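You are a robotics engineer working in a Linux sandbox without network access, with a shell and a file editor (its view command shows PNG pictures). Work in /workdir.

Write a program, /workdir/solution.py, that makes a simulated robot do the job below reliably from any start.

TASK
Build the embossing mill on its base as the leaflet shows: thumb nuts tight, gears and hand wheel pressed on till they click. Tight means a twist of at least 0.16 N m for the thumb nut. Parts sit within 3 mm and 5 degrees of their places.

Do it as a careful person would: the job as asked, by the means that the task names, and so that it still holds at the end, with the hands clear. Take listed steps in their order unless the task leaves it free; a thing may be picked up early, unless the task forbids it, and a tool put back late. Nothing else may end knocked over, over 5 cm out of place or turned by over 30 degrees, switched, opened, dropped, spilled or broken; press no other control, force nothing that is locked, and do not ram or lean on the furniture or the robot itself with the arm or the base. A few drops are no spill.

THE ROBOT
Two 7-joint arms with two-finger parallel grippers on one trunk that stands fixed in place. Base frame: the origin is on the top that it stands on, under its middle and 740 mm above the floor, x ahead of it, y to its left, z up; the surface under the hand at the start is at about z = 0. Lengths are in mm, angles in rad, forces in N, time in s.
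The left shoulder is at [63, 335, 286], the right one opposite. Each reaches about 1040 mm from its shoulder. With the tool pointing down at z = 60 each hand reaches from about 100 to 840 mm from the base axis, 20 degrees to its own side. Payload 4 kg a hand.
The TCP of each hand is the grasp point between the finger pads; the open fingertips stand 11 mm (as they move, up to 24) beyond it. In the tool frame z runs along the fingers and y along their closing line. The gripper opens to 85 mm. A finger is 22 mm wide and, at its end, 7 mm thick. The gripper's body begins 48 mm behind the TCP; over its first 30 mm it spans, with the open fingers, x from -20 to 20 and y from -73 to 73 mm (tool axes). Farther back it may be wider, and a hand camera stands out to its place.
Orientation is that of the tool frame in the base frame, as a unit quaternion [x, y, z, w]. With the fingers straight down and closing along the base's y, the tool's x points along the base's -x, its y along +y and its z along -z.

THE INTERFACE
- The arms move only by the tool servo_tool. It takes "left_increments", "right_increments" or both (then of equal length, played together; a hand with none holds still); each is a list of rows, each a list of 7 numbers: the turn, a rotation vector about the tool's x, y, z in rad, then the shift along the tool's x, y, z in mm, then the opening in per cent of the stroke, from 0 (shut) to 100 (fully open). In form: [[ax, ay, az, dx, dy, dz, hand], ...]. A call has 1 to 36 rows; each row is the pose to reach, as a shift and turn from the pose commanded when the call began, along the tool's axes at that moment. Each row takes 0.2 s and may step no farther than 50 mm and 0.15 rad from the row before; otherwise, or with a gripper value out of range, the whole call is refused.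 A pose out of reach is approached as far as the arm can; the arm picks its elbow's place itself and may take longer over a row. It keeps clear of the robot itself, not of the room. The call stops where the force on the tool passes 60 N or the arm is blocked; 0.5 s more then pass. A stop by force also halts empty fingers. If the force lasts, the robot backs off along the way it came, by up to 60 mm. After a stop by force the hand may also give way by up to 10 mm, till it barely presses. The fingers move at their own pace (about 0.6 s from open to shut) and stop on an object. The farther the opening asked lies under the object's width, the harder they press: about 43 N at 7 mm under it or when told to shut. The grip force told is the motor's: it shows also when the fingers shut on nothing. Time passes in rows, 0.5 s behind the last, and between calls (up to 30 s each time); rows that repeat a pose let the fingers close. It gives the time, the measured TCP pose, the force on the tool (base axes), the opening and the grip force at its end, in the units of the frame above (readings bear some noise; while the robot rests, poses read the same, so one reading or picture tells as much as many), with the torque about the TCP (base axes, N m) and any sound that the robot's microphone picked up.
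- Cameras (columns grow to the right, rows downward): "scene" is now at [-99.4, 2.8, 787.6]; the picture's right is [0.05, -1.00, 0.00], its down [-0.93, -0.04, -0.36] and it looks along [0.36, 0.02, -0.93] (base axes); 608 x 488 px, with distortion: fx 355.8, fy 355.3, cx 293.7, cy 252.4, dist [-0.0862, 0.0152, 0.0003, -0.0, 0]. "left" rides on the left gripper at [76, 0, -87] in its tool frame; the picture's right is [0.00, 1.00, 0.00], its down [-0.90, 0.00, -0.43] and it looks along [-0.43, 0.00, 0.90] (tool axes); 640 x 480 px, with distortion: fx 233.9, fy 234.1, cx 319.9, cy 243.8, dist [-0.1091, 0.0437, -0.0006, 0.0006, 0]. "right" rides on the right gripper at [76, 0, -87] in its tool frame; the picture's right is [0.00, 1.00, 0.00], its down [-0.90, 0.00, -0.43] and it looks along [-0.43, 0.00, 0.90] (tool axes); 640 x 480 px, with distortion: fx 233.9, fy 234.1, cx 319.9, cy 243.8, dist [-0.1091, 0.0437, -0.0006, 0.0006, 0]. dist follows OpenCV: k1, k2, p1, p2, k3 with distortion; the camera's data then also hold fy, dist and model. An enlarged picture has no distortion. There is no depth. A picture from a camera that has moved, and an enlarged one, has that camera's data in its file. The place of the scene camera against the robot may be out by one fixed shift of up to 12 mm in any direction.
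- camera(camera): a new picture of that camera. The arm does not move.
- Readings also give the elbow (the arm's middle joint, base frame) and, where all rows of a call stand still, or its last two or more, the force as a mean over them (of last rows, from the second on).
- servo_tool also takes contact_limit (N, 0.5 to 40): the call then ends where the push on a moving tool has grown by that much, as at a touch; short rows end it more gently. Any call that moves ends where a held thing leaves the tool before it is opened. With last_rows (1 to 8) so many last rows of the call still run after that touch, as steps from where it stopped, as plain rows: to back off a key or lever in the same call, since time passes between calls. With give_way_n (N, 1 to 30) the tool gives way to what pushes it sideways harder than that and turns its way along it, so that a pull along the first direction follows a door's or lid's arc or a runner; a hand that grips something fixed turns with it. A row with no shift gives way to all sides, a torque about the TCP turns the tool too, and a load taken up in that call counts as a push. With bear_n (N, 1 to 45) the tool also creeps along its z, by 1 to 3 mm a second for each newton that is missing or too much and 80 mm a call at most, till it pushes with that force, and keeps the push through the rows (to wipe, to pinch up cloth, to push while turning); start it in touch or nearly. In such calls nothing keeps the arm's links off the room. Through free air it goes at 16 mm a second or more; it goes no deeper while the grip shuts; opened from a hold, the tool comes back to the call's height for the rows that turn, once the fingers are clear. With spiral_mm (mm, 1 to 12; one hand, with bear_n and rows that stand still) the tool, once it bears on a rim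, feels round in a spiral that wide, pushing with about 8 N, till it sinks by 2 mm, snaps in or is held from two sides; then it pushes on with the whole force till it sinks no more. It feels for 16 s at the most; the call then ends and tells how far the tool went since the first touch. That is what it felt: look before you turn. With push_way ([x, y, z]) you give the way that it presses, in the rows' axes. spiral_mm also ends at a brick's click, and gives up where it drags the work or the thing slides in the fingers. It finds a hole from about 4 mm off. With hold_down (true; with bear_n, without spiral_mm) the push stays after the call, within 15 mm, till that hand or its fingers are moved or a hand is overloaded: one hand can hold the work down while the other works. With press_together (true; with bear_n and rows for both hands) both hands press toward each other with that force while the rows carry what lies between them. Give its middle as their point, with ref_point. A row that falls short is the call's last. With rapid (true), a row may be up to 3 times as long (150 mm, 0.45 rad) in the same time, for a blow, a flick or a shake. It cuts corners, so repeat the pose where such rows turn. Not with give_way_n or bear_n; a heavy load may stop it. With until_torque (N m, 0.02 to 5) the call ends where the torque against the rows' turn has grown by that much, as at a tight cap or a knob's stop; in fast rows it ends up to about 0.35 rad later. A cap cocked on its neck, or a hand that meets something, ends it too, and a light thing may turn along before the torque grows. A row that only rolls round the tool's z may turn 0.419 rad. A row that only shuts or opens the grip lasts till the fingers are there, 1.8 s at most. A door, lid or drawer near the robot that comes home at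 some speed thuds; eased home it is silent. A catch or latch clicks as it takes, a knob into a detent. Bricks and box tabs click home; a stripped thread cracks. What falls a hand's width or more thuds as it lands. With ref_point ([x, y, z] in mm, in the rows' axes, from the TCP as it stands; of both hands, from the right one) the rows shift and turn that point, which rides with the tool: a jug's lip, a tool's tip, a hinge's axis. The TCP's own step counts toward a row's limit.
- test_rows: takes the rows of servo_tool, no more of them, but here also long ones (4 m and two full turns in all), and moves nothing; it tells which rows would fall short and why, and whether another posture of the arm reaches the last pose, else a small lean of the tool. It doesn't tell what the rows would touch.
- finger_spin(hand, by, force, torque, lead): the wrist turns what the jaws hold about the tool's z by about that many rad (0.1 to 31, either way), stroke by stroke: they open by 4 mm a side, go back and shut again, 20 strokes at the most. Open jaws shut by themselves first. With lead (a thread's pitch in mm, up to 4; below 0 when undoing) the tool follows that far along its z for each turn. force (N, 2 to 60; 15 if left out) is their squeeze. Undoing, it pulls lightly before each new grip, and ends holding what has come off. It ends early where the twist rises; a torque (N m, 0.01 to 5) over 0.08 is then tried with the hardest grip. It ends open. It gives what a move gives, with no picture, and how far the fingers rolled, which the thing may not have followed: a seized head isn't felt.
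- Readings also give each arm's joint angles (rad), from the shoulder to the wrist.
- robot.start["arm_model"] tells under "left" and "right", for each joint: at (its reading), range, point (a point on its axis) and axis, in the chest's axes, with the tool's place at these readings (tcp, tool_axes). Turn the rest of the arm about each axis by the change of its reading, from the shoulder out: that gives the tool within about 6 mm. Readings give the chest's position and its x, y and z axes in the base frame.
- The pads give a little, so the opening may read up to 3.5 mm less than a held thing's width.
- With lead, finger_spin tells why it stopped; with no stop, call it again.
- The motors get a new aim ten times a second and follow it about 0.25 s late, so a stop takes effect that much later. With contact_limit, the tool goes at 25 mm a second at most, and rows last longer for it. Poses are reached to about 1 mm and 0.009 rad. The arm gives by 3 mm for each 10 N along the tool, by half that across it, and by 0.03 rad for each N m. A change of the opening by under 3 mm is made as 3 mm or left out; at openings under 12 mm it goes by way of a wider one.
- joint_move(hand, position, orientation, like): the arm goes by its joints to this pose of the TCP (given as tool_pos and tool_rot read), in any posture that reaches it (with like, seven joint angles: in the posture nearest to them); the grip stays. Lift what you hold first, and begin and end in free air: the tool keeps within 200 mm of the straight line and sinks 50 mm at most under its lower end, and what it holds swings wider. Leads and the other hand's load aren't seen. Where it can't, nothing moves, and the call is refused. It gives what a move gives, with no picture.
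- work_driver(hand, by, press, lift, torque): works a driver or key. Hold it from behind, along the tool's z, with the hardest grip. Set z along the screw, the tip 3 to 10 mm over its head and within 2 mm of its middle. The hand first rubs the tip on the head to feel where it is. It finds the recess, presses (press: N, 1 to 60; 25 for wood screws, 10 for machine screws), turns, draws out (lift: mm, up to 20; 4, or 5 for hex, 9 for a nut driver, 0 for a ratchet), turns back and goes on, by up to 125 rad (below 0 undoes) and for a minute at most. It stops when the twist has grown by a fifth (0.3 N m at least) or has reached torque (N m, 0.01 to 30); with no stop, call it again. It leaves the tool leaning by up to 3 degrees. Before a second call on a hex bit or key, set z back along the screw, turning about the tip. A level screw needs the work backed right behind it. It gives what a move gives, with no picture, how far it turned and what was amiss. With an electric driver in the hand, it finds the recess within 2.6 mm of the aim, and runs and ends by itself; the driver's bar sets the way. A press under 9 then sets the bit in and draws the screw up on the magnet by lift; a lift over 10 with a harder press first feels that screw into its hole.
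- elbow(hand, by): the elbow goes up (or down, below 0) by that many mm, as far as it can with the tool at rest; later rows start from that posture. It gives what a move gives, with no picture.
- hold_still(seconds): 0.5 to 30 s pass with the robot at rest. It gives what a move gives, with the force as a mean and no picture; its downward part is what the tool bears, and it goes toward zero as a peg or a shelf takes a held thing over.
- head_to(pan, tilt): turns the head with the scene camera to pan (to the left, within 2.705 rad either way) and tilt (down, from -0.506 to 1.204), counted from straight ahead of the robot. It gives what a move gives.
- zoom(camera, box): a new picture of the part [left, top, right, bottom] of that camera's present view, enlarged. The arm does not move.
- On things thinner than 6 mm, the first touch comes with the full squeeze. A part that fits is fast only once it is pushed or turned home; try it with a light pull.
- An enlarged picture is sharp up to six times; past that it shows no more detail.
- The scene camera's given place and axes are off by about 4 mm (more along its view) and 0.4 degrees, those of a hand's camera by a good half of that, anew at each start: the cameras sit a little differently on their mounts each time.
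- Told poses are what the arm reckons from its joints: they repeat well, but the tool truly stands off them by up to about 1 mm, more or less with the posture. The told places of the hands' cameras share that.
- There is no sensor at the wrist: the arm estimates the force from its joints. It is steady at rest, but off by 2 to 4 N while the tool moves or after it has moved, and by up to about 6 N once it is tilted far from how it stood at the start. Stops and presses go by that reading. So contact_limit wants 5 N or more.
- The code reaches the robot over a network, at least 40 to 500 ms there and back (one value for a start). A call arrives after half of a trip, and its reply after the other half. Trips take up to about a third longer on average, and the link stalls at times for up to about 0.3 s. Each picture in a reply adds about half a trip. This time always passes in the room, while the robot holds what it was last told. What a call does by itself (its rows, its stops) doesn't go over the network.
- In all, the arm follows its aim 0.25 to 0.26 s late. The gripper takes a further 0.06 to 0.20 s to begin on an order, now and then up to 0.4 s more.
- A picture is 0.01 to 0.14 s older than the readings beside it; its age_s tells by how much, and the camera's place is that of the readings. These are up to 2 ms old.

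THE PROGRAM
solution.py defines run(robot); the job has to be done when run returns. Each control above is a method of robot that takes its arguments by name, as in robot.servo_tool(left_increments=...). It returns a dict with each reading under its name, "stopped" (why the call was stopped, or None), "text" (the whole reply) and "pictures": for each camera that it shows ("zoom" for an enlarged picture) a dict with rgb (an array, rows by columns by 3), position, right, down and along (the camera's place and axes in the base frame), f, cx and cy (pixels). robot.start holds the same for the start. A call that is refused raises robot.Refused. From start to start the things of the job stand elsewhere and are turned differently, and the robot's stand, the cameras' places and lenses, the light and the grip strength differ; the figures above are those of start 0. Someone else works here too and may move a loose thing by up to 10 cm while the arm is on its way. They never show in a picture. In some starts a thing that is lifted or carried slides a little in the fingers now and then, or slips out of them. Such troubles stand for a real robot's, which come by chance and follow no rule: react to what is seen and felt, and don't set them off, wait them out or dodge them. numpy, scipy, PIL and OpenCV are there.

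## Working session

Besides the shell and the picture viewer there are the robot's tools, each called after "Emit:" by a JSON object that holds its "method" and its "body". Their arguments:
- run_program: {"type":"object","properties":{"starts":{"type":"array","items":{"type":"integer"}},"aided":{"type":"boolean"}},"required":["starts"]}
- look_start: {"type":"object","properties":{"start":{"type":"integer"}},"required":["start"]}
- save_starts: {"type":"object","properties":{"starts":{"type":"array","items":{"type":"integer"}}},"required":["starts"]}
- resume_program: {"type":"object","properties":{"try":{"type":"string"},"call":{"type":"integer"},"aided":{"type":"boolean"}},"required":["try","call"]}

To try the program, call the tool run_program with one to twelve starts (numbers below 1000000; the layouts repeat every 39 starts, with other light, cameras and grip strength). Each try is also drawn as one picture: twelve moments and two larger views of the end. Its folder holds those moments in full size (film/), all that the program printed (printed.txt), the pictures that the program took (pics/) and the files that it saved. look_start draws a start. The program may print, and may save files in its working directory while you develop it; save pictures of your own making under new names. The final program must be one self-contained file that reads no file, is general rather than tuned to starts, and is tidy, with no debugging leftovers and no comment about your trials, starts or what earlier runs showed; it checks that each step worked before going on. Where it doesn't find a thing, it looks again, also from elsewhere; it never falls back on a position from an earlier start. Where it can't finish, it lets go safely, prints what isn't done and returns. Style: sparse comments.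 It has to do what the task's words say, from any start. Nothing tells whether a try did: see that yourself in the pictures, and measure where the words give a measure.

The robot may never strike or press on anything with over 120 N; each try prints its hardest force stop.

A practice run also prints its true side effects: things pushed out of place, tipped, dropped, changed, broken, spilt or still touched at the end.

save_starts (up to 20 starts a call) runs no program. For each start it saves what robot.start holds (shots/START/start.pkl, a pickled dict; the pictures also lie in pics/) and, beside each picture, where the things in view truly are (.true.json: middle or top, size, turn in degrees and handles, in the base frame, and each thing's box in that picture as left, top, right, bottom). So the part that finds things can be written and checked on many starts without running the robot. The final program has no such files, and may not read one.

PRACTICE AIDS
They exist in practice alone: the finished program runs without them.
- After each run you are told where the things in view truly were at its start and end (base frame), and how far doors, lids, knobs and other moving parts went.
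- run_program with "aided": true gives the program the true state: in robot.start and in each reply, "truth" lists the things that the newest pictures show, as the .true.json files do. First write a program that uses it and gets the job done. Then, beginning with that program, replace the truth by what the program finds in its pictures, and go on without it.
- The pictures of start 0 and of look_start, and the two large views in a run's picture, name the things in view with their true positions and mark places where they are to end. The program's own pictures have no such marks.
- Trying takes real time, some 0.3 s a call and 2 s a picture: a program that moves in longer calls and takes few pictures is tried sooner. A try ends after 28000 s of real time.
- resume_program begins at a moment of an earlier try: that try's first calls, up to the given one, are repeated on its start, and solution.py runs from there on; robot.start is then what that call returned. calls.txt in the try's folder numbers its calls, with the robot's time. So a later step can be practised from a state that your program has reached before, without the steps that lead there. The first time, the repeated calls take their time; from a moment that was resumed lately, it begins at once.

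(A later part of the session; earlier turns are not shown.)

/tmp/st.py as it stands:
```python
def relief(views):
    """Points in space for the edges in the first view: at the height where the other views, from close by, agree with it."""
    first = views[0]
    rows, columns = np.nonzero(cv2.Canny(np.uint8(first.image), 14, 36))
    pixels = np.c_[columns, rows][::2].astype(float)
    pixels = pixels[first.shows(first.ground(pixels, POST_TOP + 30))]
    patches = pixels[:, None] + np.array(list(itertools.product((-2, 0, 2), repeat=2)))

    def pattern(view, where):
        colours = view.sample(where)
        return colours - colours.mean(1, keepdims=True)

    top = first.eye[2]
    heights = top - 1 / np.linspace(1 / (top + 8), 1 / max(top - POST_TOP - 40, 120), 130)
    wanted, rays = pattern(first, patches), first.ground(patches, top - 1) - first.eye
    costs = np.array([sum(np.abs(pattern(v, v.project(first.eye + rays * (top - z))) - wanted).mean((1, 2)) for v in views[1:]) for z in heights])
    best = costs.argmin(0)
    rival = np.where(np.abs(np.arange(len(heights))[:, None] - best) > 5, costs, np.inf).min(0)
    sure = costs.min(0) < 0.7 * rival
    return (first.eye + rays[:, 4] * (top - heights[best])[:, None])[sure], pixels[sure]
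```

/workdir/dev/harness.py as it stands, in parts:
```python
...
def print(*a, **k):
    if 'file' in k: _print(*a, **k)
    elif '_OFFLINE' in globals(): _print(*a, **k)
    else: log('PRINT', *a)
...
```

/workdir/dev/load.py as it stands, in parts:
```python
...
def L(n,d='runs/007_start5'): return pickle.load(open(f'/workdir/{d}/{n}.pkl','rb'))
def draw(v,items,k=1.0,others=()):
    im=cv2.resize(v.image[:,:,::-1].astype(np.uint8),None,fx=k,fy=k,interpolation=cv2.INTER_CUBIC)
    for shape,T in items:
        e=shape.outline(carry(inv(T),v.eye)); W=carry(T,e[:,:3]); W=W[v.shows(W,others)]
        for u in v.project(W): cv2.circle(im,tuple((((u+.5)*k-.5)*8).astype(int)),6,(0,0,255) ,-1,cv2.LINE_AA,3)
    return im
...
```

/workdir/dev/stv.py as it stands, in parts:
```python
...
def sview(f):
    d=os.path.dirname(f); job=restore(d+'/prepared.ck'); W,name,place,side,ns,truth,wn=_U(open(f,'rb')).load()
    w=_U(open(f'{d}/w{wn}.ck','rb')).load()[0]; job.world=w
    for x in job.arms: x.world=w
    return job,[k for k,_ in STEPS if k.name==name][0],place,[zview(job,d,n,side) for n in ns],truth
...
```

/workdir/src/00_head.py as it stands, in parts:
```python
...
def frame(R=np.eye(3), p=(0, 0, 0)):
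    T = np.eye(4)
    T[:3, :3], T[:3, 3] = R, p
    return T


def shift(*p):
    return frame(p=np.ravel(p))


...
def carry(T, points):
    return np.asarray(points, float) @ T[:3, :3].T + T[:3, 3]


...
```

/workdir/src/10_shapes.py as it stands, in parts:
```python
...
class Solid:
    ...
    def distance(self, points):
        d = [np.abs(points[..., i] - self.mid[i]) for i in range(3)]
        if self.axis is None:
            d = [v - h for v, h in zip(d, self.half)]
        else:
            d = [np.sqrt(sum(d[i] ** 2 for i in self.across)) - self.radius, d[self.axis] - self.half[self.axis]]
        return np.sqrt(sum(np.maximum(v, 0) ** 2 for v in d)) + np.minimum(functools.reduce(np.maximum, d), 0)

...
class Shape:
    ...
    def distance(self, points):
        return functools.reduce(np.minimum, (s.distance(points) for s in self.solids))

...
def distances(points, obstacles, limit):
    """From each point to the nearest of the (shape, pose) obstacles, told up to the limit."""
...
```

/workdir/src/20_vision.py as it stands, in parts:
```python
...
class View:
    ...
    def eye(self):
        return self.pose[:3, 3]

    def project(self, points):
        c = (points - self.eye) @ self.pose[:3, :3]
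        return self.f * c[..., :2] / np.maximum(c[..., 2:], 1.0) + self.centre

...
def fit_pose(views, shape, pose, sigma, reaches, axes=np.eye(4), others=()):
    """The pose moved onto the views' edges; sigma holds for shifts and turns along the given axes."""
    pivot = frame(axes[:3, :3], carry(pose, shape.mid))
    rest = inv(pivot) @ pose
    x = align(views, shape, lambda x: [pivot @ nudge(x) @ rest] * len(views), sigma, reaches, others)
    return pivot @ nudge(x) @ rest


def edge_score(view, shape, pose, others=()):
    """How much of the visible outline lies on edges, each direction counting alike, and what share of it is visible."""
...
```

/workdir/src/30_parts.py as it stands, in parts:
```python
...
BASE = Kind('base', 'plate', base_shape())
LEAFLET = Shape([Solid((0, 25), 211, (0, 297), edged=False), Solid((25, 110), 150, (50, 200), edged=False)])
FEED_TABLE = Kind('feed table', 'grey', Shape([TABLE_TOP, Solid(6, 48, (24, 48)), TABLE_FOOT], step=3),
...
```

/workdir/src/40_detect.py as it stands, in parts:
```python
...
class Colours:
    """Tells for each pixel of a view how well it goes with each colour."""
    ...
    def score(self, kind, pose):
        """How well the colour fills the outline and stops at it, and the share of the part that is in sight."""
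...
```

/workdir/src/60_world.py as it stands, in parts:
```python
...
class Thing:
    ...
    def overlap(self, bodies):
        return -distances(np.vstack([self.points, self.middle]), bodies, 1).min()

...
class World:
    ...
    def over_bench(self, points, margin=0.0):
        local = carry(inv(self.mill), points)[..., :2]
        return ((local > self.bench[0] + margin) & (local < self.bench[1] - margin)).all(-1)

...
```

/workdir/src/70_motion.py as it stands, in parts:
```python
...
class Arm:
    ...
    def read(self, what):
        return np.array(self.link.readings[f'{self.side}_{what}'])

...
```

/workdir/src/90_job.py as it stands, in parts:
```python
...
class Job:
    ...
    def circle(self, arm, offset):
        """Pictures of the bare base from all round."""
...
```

View /workdir/view/a.jpg

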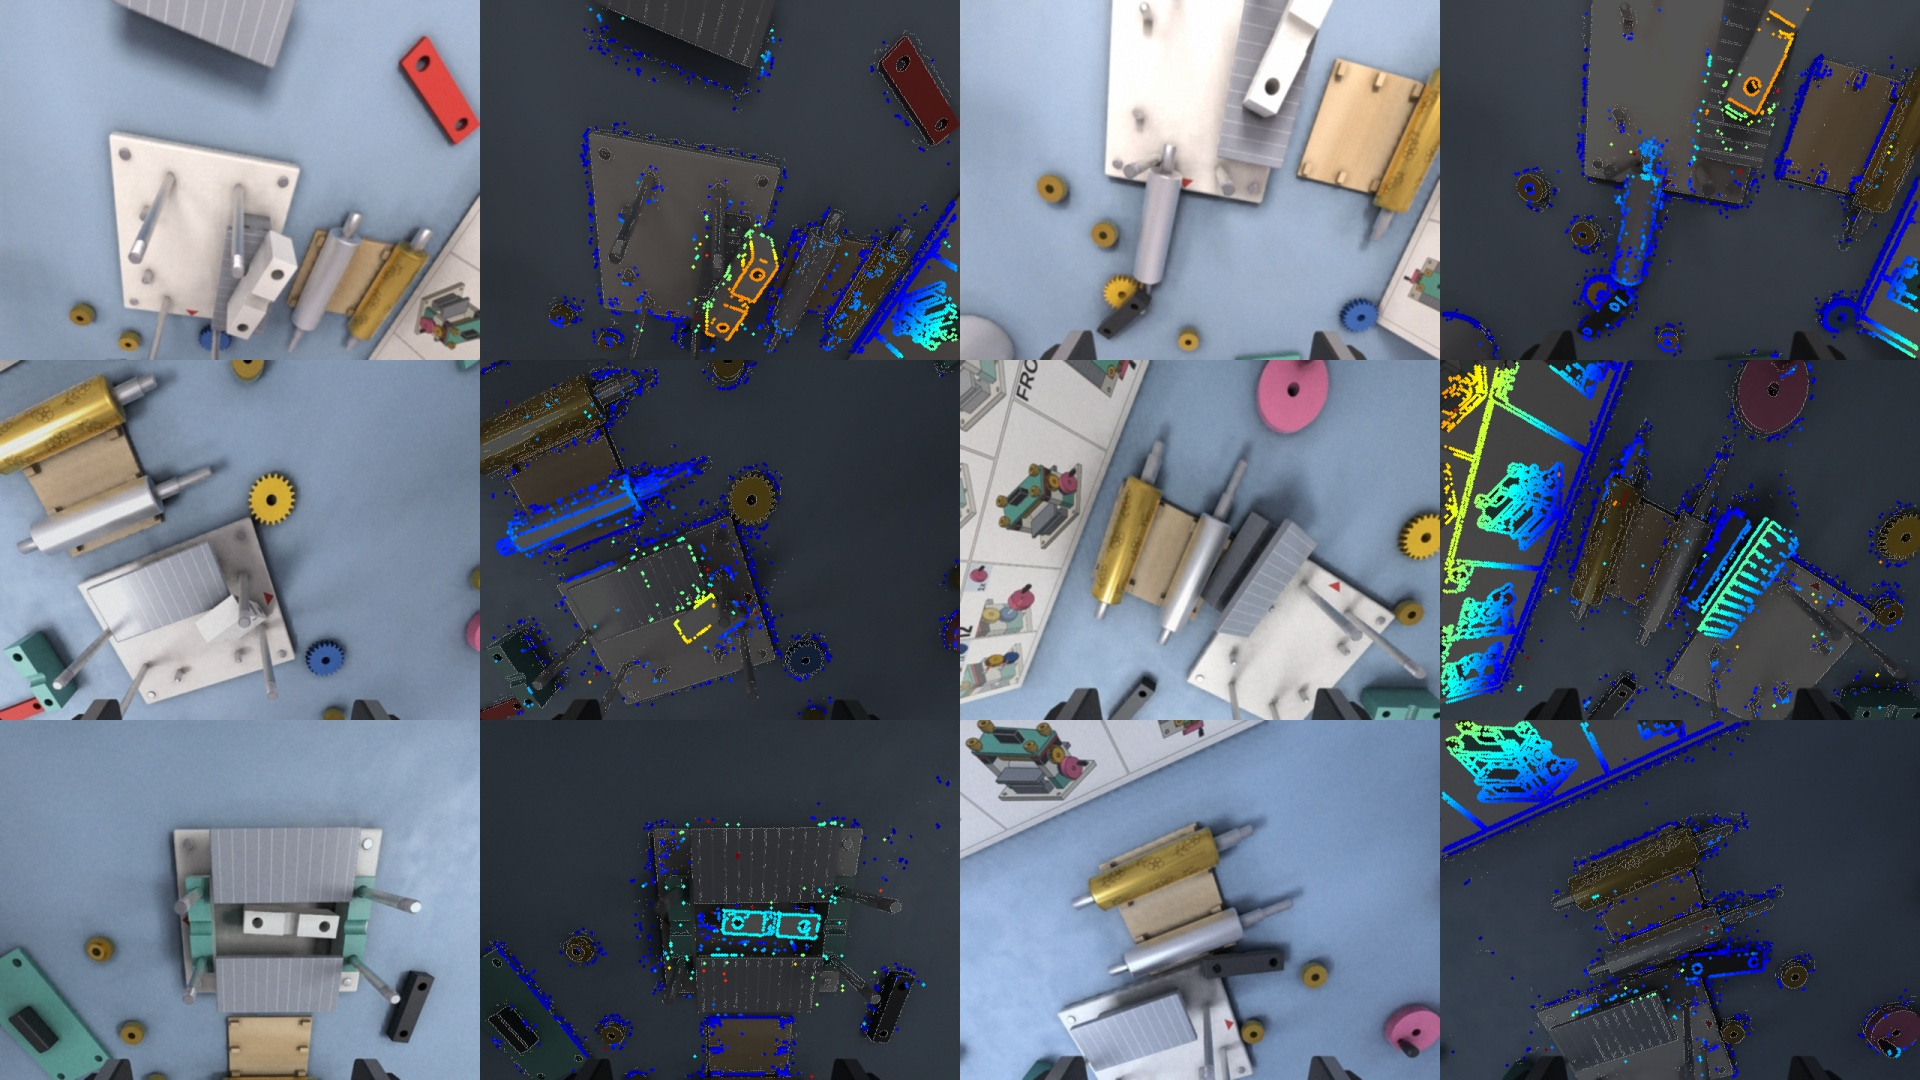

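```bash
cd /workdir && export OMP_NUM_THREADS=1 && cat > /tmp/t.py <<'E'
__name__='x'
exec(open('/workdir/dev/stv.py').read())
os.makedirs('/tmp/rel',exist_ok=True)
for f in sorted(glob.glob('runs/029_start*/s?.ck')):
    job,kind,place,views,truth=sview(f); w=job.world
    P,px=relief(views[:1]+views[4:]); pickle.dump((P,px),open('/tmp/rel/'+f[14:].replace('/','_'),'wb'))
    T=w.furniture[0][1]; L=carry(inv(T),P); m=(np.abs(L[:,0])<25)&(np.abs(L[:,1])<190)&(L[:,2]>30)
    if m.sum()>300:
        A=np.c_[np.ones(m.sum()),L[m,1],L[m,2]]; c=least_squares(lambda c:A@c-L[m,0],np.zeros(3),loss='cauchy').x
        print(f,m.sum(),c*(1,100,100),(inv(w.mill)@T)[:3,3], L[m,2].max().round())
E
python3 /tmp/t.py
```

```text
runs/029_start12/s1.ck 488 [-6.44  1.14  0.62] [256.   0.  -0.] 60.0
runs/029_start12/s2.ck 1232 [-5.81 -0.79  0.67] [256.   0.  -0.] 116.0
runs/029_start28/s0.ck 2960 [-6.41 -0.06  0.89] [256.   0.  -0.] 125.0
runs/029_start28/s1.ck 1033 [-6.71 -0.03  0.4 ] [256.   0.  -0.] 73.0
runs/029_start3/s1.ck 529 [-9.35 -0.89  0.2 ] [256.   0.   0.] 82.0
runs/029_start31/s0.ck 1272 [-5.64  0.29 -0.4 ] [256.   0.   0.] 89.0
runs/029_start31/s4.ck 1274 [-6.85 -0.65  0.09] [256.   0.   0.] 110.0
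runs/029_start31/s5.ck 1673 [-7.32 -0.49 -0.08] [256.   0.   0.] 122.0
runs/029_start31/s6.ck 1764 [-8.3   0.36  0.4 ] [256.   0.   0.] 107.0
```

```bash
cd /workdir && export OMP_NUM_THREADS=1 && sed -i 's/LEAFLET = Shape(\[Solid((0, 25), 211/LEAFLET = Shape([Solid((-8, 25), 211/' src/30_parts.py && cat >> /tmp/st.py <<'E'


def wrap(shape, points, middle):
    """Poses, begun from every side, that bring the shape's surface onto as many of the points as can be; and how many."""
    R = Rotation.random(300, random_state=0).as_matrix()
    place = np.tile(middle, (len(R), 1))
    for spread in (20, 14, 10, 8, 6, 5, 4, 3, 3, 2.5, 2, 2):
        local = (points - place[:, None]) @ R
        miss = shape.distance(local + shape.mid)
        normal = np.stack([shape.distance(local + shape.mid + 0.1 * way) - miss for way in np.eye(3)], -1) / 0.1
        J = np.concatenate([normal, np.cross(local, normal) / shape.radius], -1)
        weighed = (J / (1 + (miss[..., None] / spread) ** 2) ** 2).transpose(0, 2, 1)
        step = np.linalg.solve(weighed @ J + 0.3 * np.eye(6), weighed @ miss[..., None])[..., 0]
        place = place + (R @ step[:, :3, None])[..., 0]
        R = R @ Rotation.from_rotvec(step[:, 3:] / shape.radius).as_matrix()
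    near = np.exp(-(shape.distance((points - place[:, None]) @ R + shape.mid) / 2.5) ** 2).sum(1)
    return [(near[i], frame(R[i], place[i]) @ shift(-shape.mid)) for i in np.argsort(-near)]


def strays(world, views, kind, P, px, dbg):
    view, shape = views[0], kind.shape
    colours = Colours(view, world.over_bench)
    coloured = cv2.dilate(colours.fits[kind.colour], np.ones((5, 5)))[tuple(px.astype(int).T[::-1])] > 0.5
    known = [t.body for t in world.things if t.seat is not None or t.kind is not kind] + world.fixed + world.mast + view.blockers
    points = P[coloured & (P[:, 2] > 5) & world.over_bench(P) & (distances(P, known, 4) > 3.5)]
    tree = cKDTree(points)
    points = points[tree.query_ball_point(points, 4, return_length=True) > 3]
    dbg['points'] = points
    found, left = [], points
    for _ in range(3):
        if len(left) < 12:
            break
        crowd = cKDTree(left).query_ball_point(left, 0.7 * shape.radius, return_length=True)
        seed = left[crowd.argmax()]
        near = points[norm(points - seed, axis=1) < 1.6 * shape.radius]
        left = left[norm(left - seed, axis=1) > shape.radius]
        middle = near[norm(near - seed, axis=1) < shape.radius].mean(0)
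        tried = []
        for support, pose in wrap(shape, near[::len(near) // 120 + 1], middle - 5 * Z):
            thing = Thing(kind, pose, view.eye)
            if len(tried) < 8 and thing.points[:, 2].min() > -7 and all(np.abs(distances(thing.points[::7], [t], 9)).mean() > 1.5 for t in tried) and thing.overlap(known) < 9:
                tried.append(thing.body)
                thing.pose = fit_pose(views, shape, pose, [3, 3, 3, 0.1, 0.1, 0.1], [4, 3, 2.5, 2, 1.5, 1, 0.7])
                (colour, share), edges = colours.score(kind, thing.pose), np.mean([edge_score(v, *thing.body)[0] for v in views])
                sup = (np.abs(distances(points, [thing.body], 3)) < 2.5).sum()
                found.append((edges, colour, share, sup, thing.overlap(known), thing.points[:, 2].min(), thing))
    return found
E
cat > /tmp/t.py <<'E'
__name__='x'
exec(open('/workdir/dev/stv.py').read())
from scipy.spatial import cKDTree
ims=[]
fs=sorted(glob.glob('runs/029_start*/s?.ck'))[int(sys.argv[1]):int(sys.argv[2])]
for f in fs:
    job,kind,place,views,truth=sview(f); w=job.world
    P,px=pickle.load(open('/tmp/rel/'+f[14:].replace('/','_'),'rb')); dbg={}
    t=time.time(); found=strays(w,views[:1]+views[4:],kind,P,px,dbg)
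    found.sort(key=lambda f:-f[0]-0.5*f[1])
    print(f[14:],kind.name,len(dbg['points']),f'{time.time()-t:.0f}s',[t['centre'] for t in truth if norm(np.array(t['centre'][:2])-place[:2])<200])
    for x in found[:2]: print('     ',np.array(x[:6],float),x[6].middle)
    im=draw(views[0],[x[6].body for x in found[:1]])
    for u in views[0].project(dbg['points']).astype(int): cv2.circle(im,tuple(u.tolist()),1,(0,255,0),-1)
    cv2.putText(im,f[14:]+' '+kind.name,(4,20),0,0.7,(0,0,255),2); ims.append(im)
while len(ims)%4: ims.append(0*ims[0])
im=np.vstack([np.hstack(ims[i:i+4]) for i in range(0,len(ims),4)]); cv2.imwrite(f'/workdir/view/{sys.argv[3]}.jpg',cv2.resize(im,None,fx=.7,fy=.7,interpolation=cv2.INTER_AREA))
E
ls runs/029_start*/s?.ck | wc -l; python3 /tmp/t.py 0 20 a > /tmp/o1 & python3 /tmp/t.py 20 40 b > /tmp/o2; wait; cat /tmp/o1 /tmp/o2
```

```text
35
12/s0.ck blue gear 163 3s []
      [  0.72   0.88   1.   161.    -1.     2.35] [181.32 189.44  12.85]
      [  0.72   0.88   1.   161.    -1.     2.36] [181.3  189.24  12.85]
12/s1.ck thumb nut 57 1s [[370.0, 168.0, 23.0]]
      [ 0.73  0.89  1.   51.    0.5  13.43] [371.19 166.54  22.97]
      [ 0.66  0.88  1.   48.    2.83 11.1 ] [368.74 167.34  22.35]
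12/s2.ck pressure pad 66 2s [[376.0, 232.0, 44.0]]
      [ 0.85  0.88  1.   65.   -0.02 39.58] [376.88 231.28  43.95]
      [ 0.57  0.7   1.   62.    0.14 39.38] [376.8  239.94  43.73]
12/s4.ck black bearing 447 3s [[256.0, 265.0, 9.0], [133.0, 228.0, 9.0]]
      [  0.72   0.77   1.   116.    -1.    -1.76] [132.77 226.95   7.62]
      [ 0.7   0.76  1.   91.   -1.   -2.19] [256.9  264.05   7.54]
12/s5.ck side cheek 409 3s [[379.0, -156.0, 38.0]]
      [  0.85   0.86   1.   327.     0.09  17.69] [ 380.12 -156.62   37.92]
      [  0.76   0.85   1.   324.     0.18  17.73] [ 381.62 -156.02   38.47]
12/s6.ck patterned roller 722 2s [[289.0, -50.0, 18.0]]
      [  0.63   0.8    1.   454.     1.59  -2.54] [289.56 -51.07  15.53]
      [  0.49   0.81   1.   275.    -0.37  -8.8 ] [286.27 -42.62  13.97]
20/s1.ck plain roller 408 4s [[296.0, -15.0, 24.0]]
      [  0.69   0.47   0.91 182.     5.93  -2.65] [295.43 -14.88  22.5 ]
      [  0.63   0.34   0.91 169.     5.45  -2.74] [297.44  14.28  28.53]
20/s4.ck thumb nut 291 3s [[507.0, -58.0, 12.0]]
      [ 0.75  0.87  1.   71.   -1.   -0.31] [ 238.57 -145.67    8.96]
      [ 0.75  0.87  1.   71.   -1.    0.04] [ 238.9  -145.44    9.4 ]
20/s6.ck yellow gear 228 2s []
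      [  0.8    0.76   1.   184.    -0.63  12.79] [ 339.97 -179.55   19.81]
      [  0.8    0.76   1.   184.    -1.    13.01] [ 340.09 -179.47   20.38]
27/s2.ck patterned roller 646 3s [[360.0, -148.0, 17.0]]
      [  0.61   0.73   1.   371.     1.26  -5.06] [ 358.33 -147.18   15.28]
      [  0.61   0.73   1.   374.     1.29  -5.15] [ 358.15 -147.23   15.42]
27/s3.ck top bridge 780 4s [[259.0, 150.0, 23.0]]
      [  0.78   0.79   1.   594.     1.61  -0.43] [257.43 150.85  22.35]
      [  0.78   0.79   1.   595.     1.61  -0.41] [257.44 150.85  22.36]
27/s5.ck hand wheel 235 4s []
      [  0.62   0.87   1.   171.     1.19  -1.9 ] [ 220.16 -228.71   15.06]
      [  0.69   0.63   1.   166.     1.57   1.02] [ 227.83 -221.88   29.99]
28/s0.ck feed table 706 2s [[388.0, 55.0, 30.0]]
      [  0.33   0.26   1.   424.     6.97   4.63] [372.16  54.32  43.45]
      [  0.32   0.21   1.   396.     1.83  12.03] [376.62  53.73  45.86]
28/s1.ck white bearing 759 4s [[341.0, -71.0, 20.0]]
      [  0.85   0.81   1.   169.    -1.     0.55] [340.17 -71.69  20.9 ]
      [  0.85   0.81   1.   169.    -1.     0.57] [340.18 -71.68  20.91]
28/s3.ck top bridge 560 3s [[218.0, -188.0, 34.0]]
      [  0.89   0.78   1.   421.     4.75  -5.31] [ 216.91 -188.54   10.71]
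      [  0.84   0.75   1.   521.    -0.61  18.53] [ 216.92 -188.53   34.6 ]
29/s0.ck plain roller 56 2s []
      [ 0.19 -0.32  1.   25.   -1.   -1.1 ] [331.31 -80.52  15.28]
      [ 0.16 -0.29  1.   27.   -1.   -7.  ] [331.64 -79.77  16.11]
29/s1.ck white bearing 244 2s []
      [  0.87   0.71   0.98 234.    -0.54  14.58] [294.22 120.27  34.66]
      [  0.87   0.71   0.98 234.    -0.54  14.59] [294.22 120.27  34.66]
29/s4.ck patterned roller 232 5s []
      [ 0.48  0.54  0.9  75.   -1.   -5.75] [  1.99 165.68  13.99]
      [ 0.5   0.52  0.93 64.   -1.   -3.77] [  1.34 165.2   13.37]
29/s5.ck yellow gear 228 3s []
      [  0.71   0.75   1.   215.    -1.     0.07] [414.34 -72.09  17.89]
      [  0.72   0.74   1.   215.    -1.     0.01] [414.25 -71.95  17.91]
29/s6.ck top bridge 543 3s []
      [  0.79   0.78   1.   490.    -1.     0.42] [ 317.9  -376.49   25.76]
      [  0.79   0.78   1.   490.    -1.     0.41] [ 317.9  -376.49   25.75]
3/s0.ck black bearing 82 2s [[249.0, -238.0, 19.0]]
      [ 0.72  0.78  1.   60.    2.78 -0.98] [ 248.47 -240.48   18.56]
      [ 0.58  0.62  1.   58.    4.65 -3.37] [ 247.59 -240.04   17.57]
3/s1.ck white bearing 258 3s [[353.0, 30.0, 89.0]]
      [  0.82   0.62   1.   217.    -0.8   69.59] [351.49  29.26  90.01]
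      [  0.82   0.62   1.   217.    -0.8   69.59] [351.49  29.27  90.02]
3/s2.ck plain roller 432 5s [[274.0, -142.0, 22.0]]
      [  0.23   0.39   0.99 161.    -1.    66.6 ] [347.17  -8.1   94.32]
      [  0.22   0.4    1.   156.    -1.    66.75] [348.11  -7.82  93.86]
3/s6.ck patterned roller 482 0s [[252.0, 307.0, 16.0]]
      [  0.17   0.01   1.   147.     8.14  -3.7 ] [256.43 332.62  13.69]
31/s0.ck black bearing 203 3s [[364.0, -213.0, 17.0]]
      [ 0.76  0.41  1.   90.    0.71 -0.12] [ 364.52 -212.89   16.96]
      [ 0.49  0.41  1.   70.   -1.   -0.26] [ 366.34 -212.98   21.13]
31/s1.ck yellow gear 2 0s []
31/s2.ck patterned roller 495 2s [[235.0, 109.0, 16.0]]
      [  0.5    0.7    1.   136.     3.2   -5.42] [235.77 119.43  11.28]
      [  0.48   0.72   1.   191.     1.75  -3.33] [234.13 107.72  13.24]
31/s4.ck thumb nut 570 3s [[434.0, 78.0, 9.0], [277.0, -200.0, 9.0]]
      [  0.79   0.88   1.   132.    -1.    -0.45] [433.38  78.47   8.99]
      [ 0.68  0.87  1.   73.   -1.   -5.79] [433.5   78.67   3.45]
31/s5.ck blue gear 208 3s []
      [  0.8    0.95   1.   205.    -1.    15.78] [ 347.37 -249.47   25.56]
      [  0.8    0.95   1.   205.    -1.    15.77] [ 347.37 -249.37   25.57]
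31/s6.ck pressure pad 115 2s []
      [  0.9    0.85   1.   110.    -1.    -0.53] [411.02 116.5    4.12]
      [  0.9    0.85   1.   110.    -1.    -0.53] [411.01 116.5    4.12]
32/s1.ck black bearing 625 4s [[293.0, 18.0, 23.0]]
      [  0.57   0.61   1.   147.     1.35  12.64] [293.33  15.32  24.37]
      [ 0.46  0.59  1.   91.    6.19  7.81] [293.14  15.64  22.68]
32/s3.ck blue gear 97 2s []
      [ 0.65  0.74  1.   97.    1.82  0.11] [133.56  44.9   12.42]
      [ 0.65  0.74  1.   97.    1.94  0.18] [133.44  44.87  12.39]
32/s4.ck patterned roller 214 2s [[78.0, -2.0, 16.0]]
      [ 0.39  0.64  0.86 75.    4.97 -6.77] [77.69 -7.7  11.47]
      [ 0.28  0.47  0.9  83.    5.74 -7.41] [ 72.55 -18.27  12.16]
32/s5.ck pressure pad 318 3s [[36.0, 111.0, 4.0], [142.0, 110.0, 44.0]]
      [  0.75   0.87   1.   133.     1.71  38.18] [141.25 108.98  42.85]
      [  0.75   0.86   1.   130.     1.52  38.42] [141.21 108.97  43.02]
8/s1.ck white bearing 471 4s [[301.0, 58.0, 56.0]]
      [  0.33   0.41   1.   146.     2.22  -4.73] [419.62 131.03  17.2 ]
      [ 0.38  0.29  0.99 58.    2.93 37.5 ] [315.6   65.06  82.79]
```

```bash
cd /workdir && wc -l src/*.py && ls dev bak runs | head -100
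```

```text
    71 src/00_head.py
   150 src/10_shapes.py
   117 src/20_vision.py
   135 src/30_parts.py
   135 src/40_detect.py
   155 src/50_arm.py
   209 src/60_world.py
   289 src/70_motion.py
   156 src/80_plan.py
   228 src/85_fit.py
   352 src/90_job.py
  1997 total
bak:
src_027
src_ctx3a
src_ctx5a

dev:
basic.py
basic2.py
build.sh
cfg.txt
col.py
dims.py
dims2.py
dims3.py
dims4.py
dry.py
dry_patch.py
ed.py
exp.py
feas.py
harness.py
hook.py
kin.py
kin0.py
l
lay.py
load.py
main_exp.py
main_steps.py
main_survey.py
meas.py
mkworlds.py
mont.py
rol.py
s
show.py
sl.py
stv.py
surv.py
t1.py
t10.py
t2.py
t3.py
t4.py
t5.py
t6.py
t7.py
t8.py
t9.py
ups.py
worlds
zm.py
zs.py

runs:
002_start1
004_start5
005_start5
006_start5
007_start5
008_start5
009_start0
009_start12
009_start30
010_start12
011_start12
012_start17
013_start17
014_start17
015_start17
016_start17
017_start17
018_start17
019_start17
020_start17
021_start17
022_start12
022_start17
022_start30
023_start12
023_start20
023_start3
023_start8
024_start3
025_start3
026_start3
027_start0
027_start1
027_start10
027_start11
027_start17
027_start2
027_start30
027_start4
027_start5
027_start6
027_start7
027_start9
028_start13
028_start14
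```

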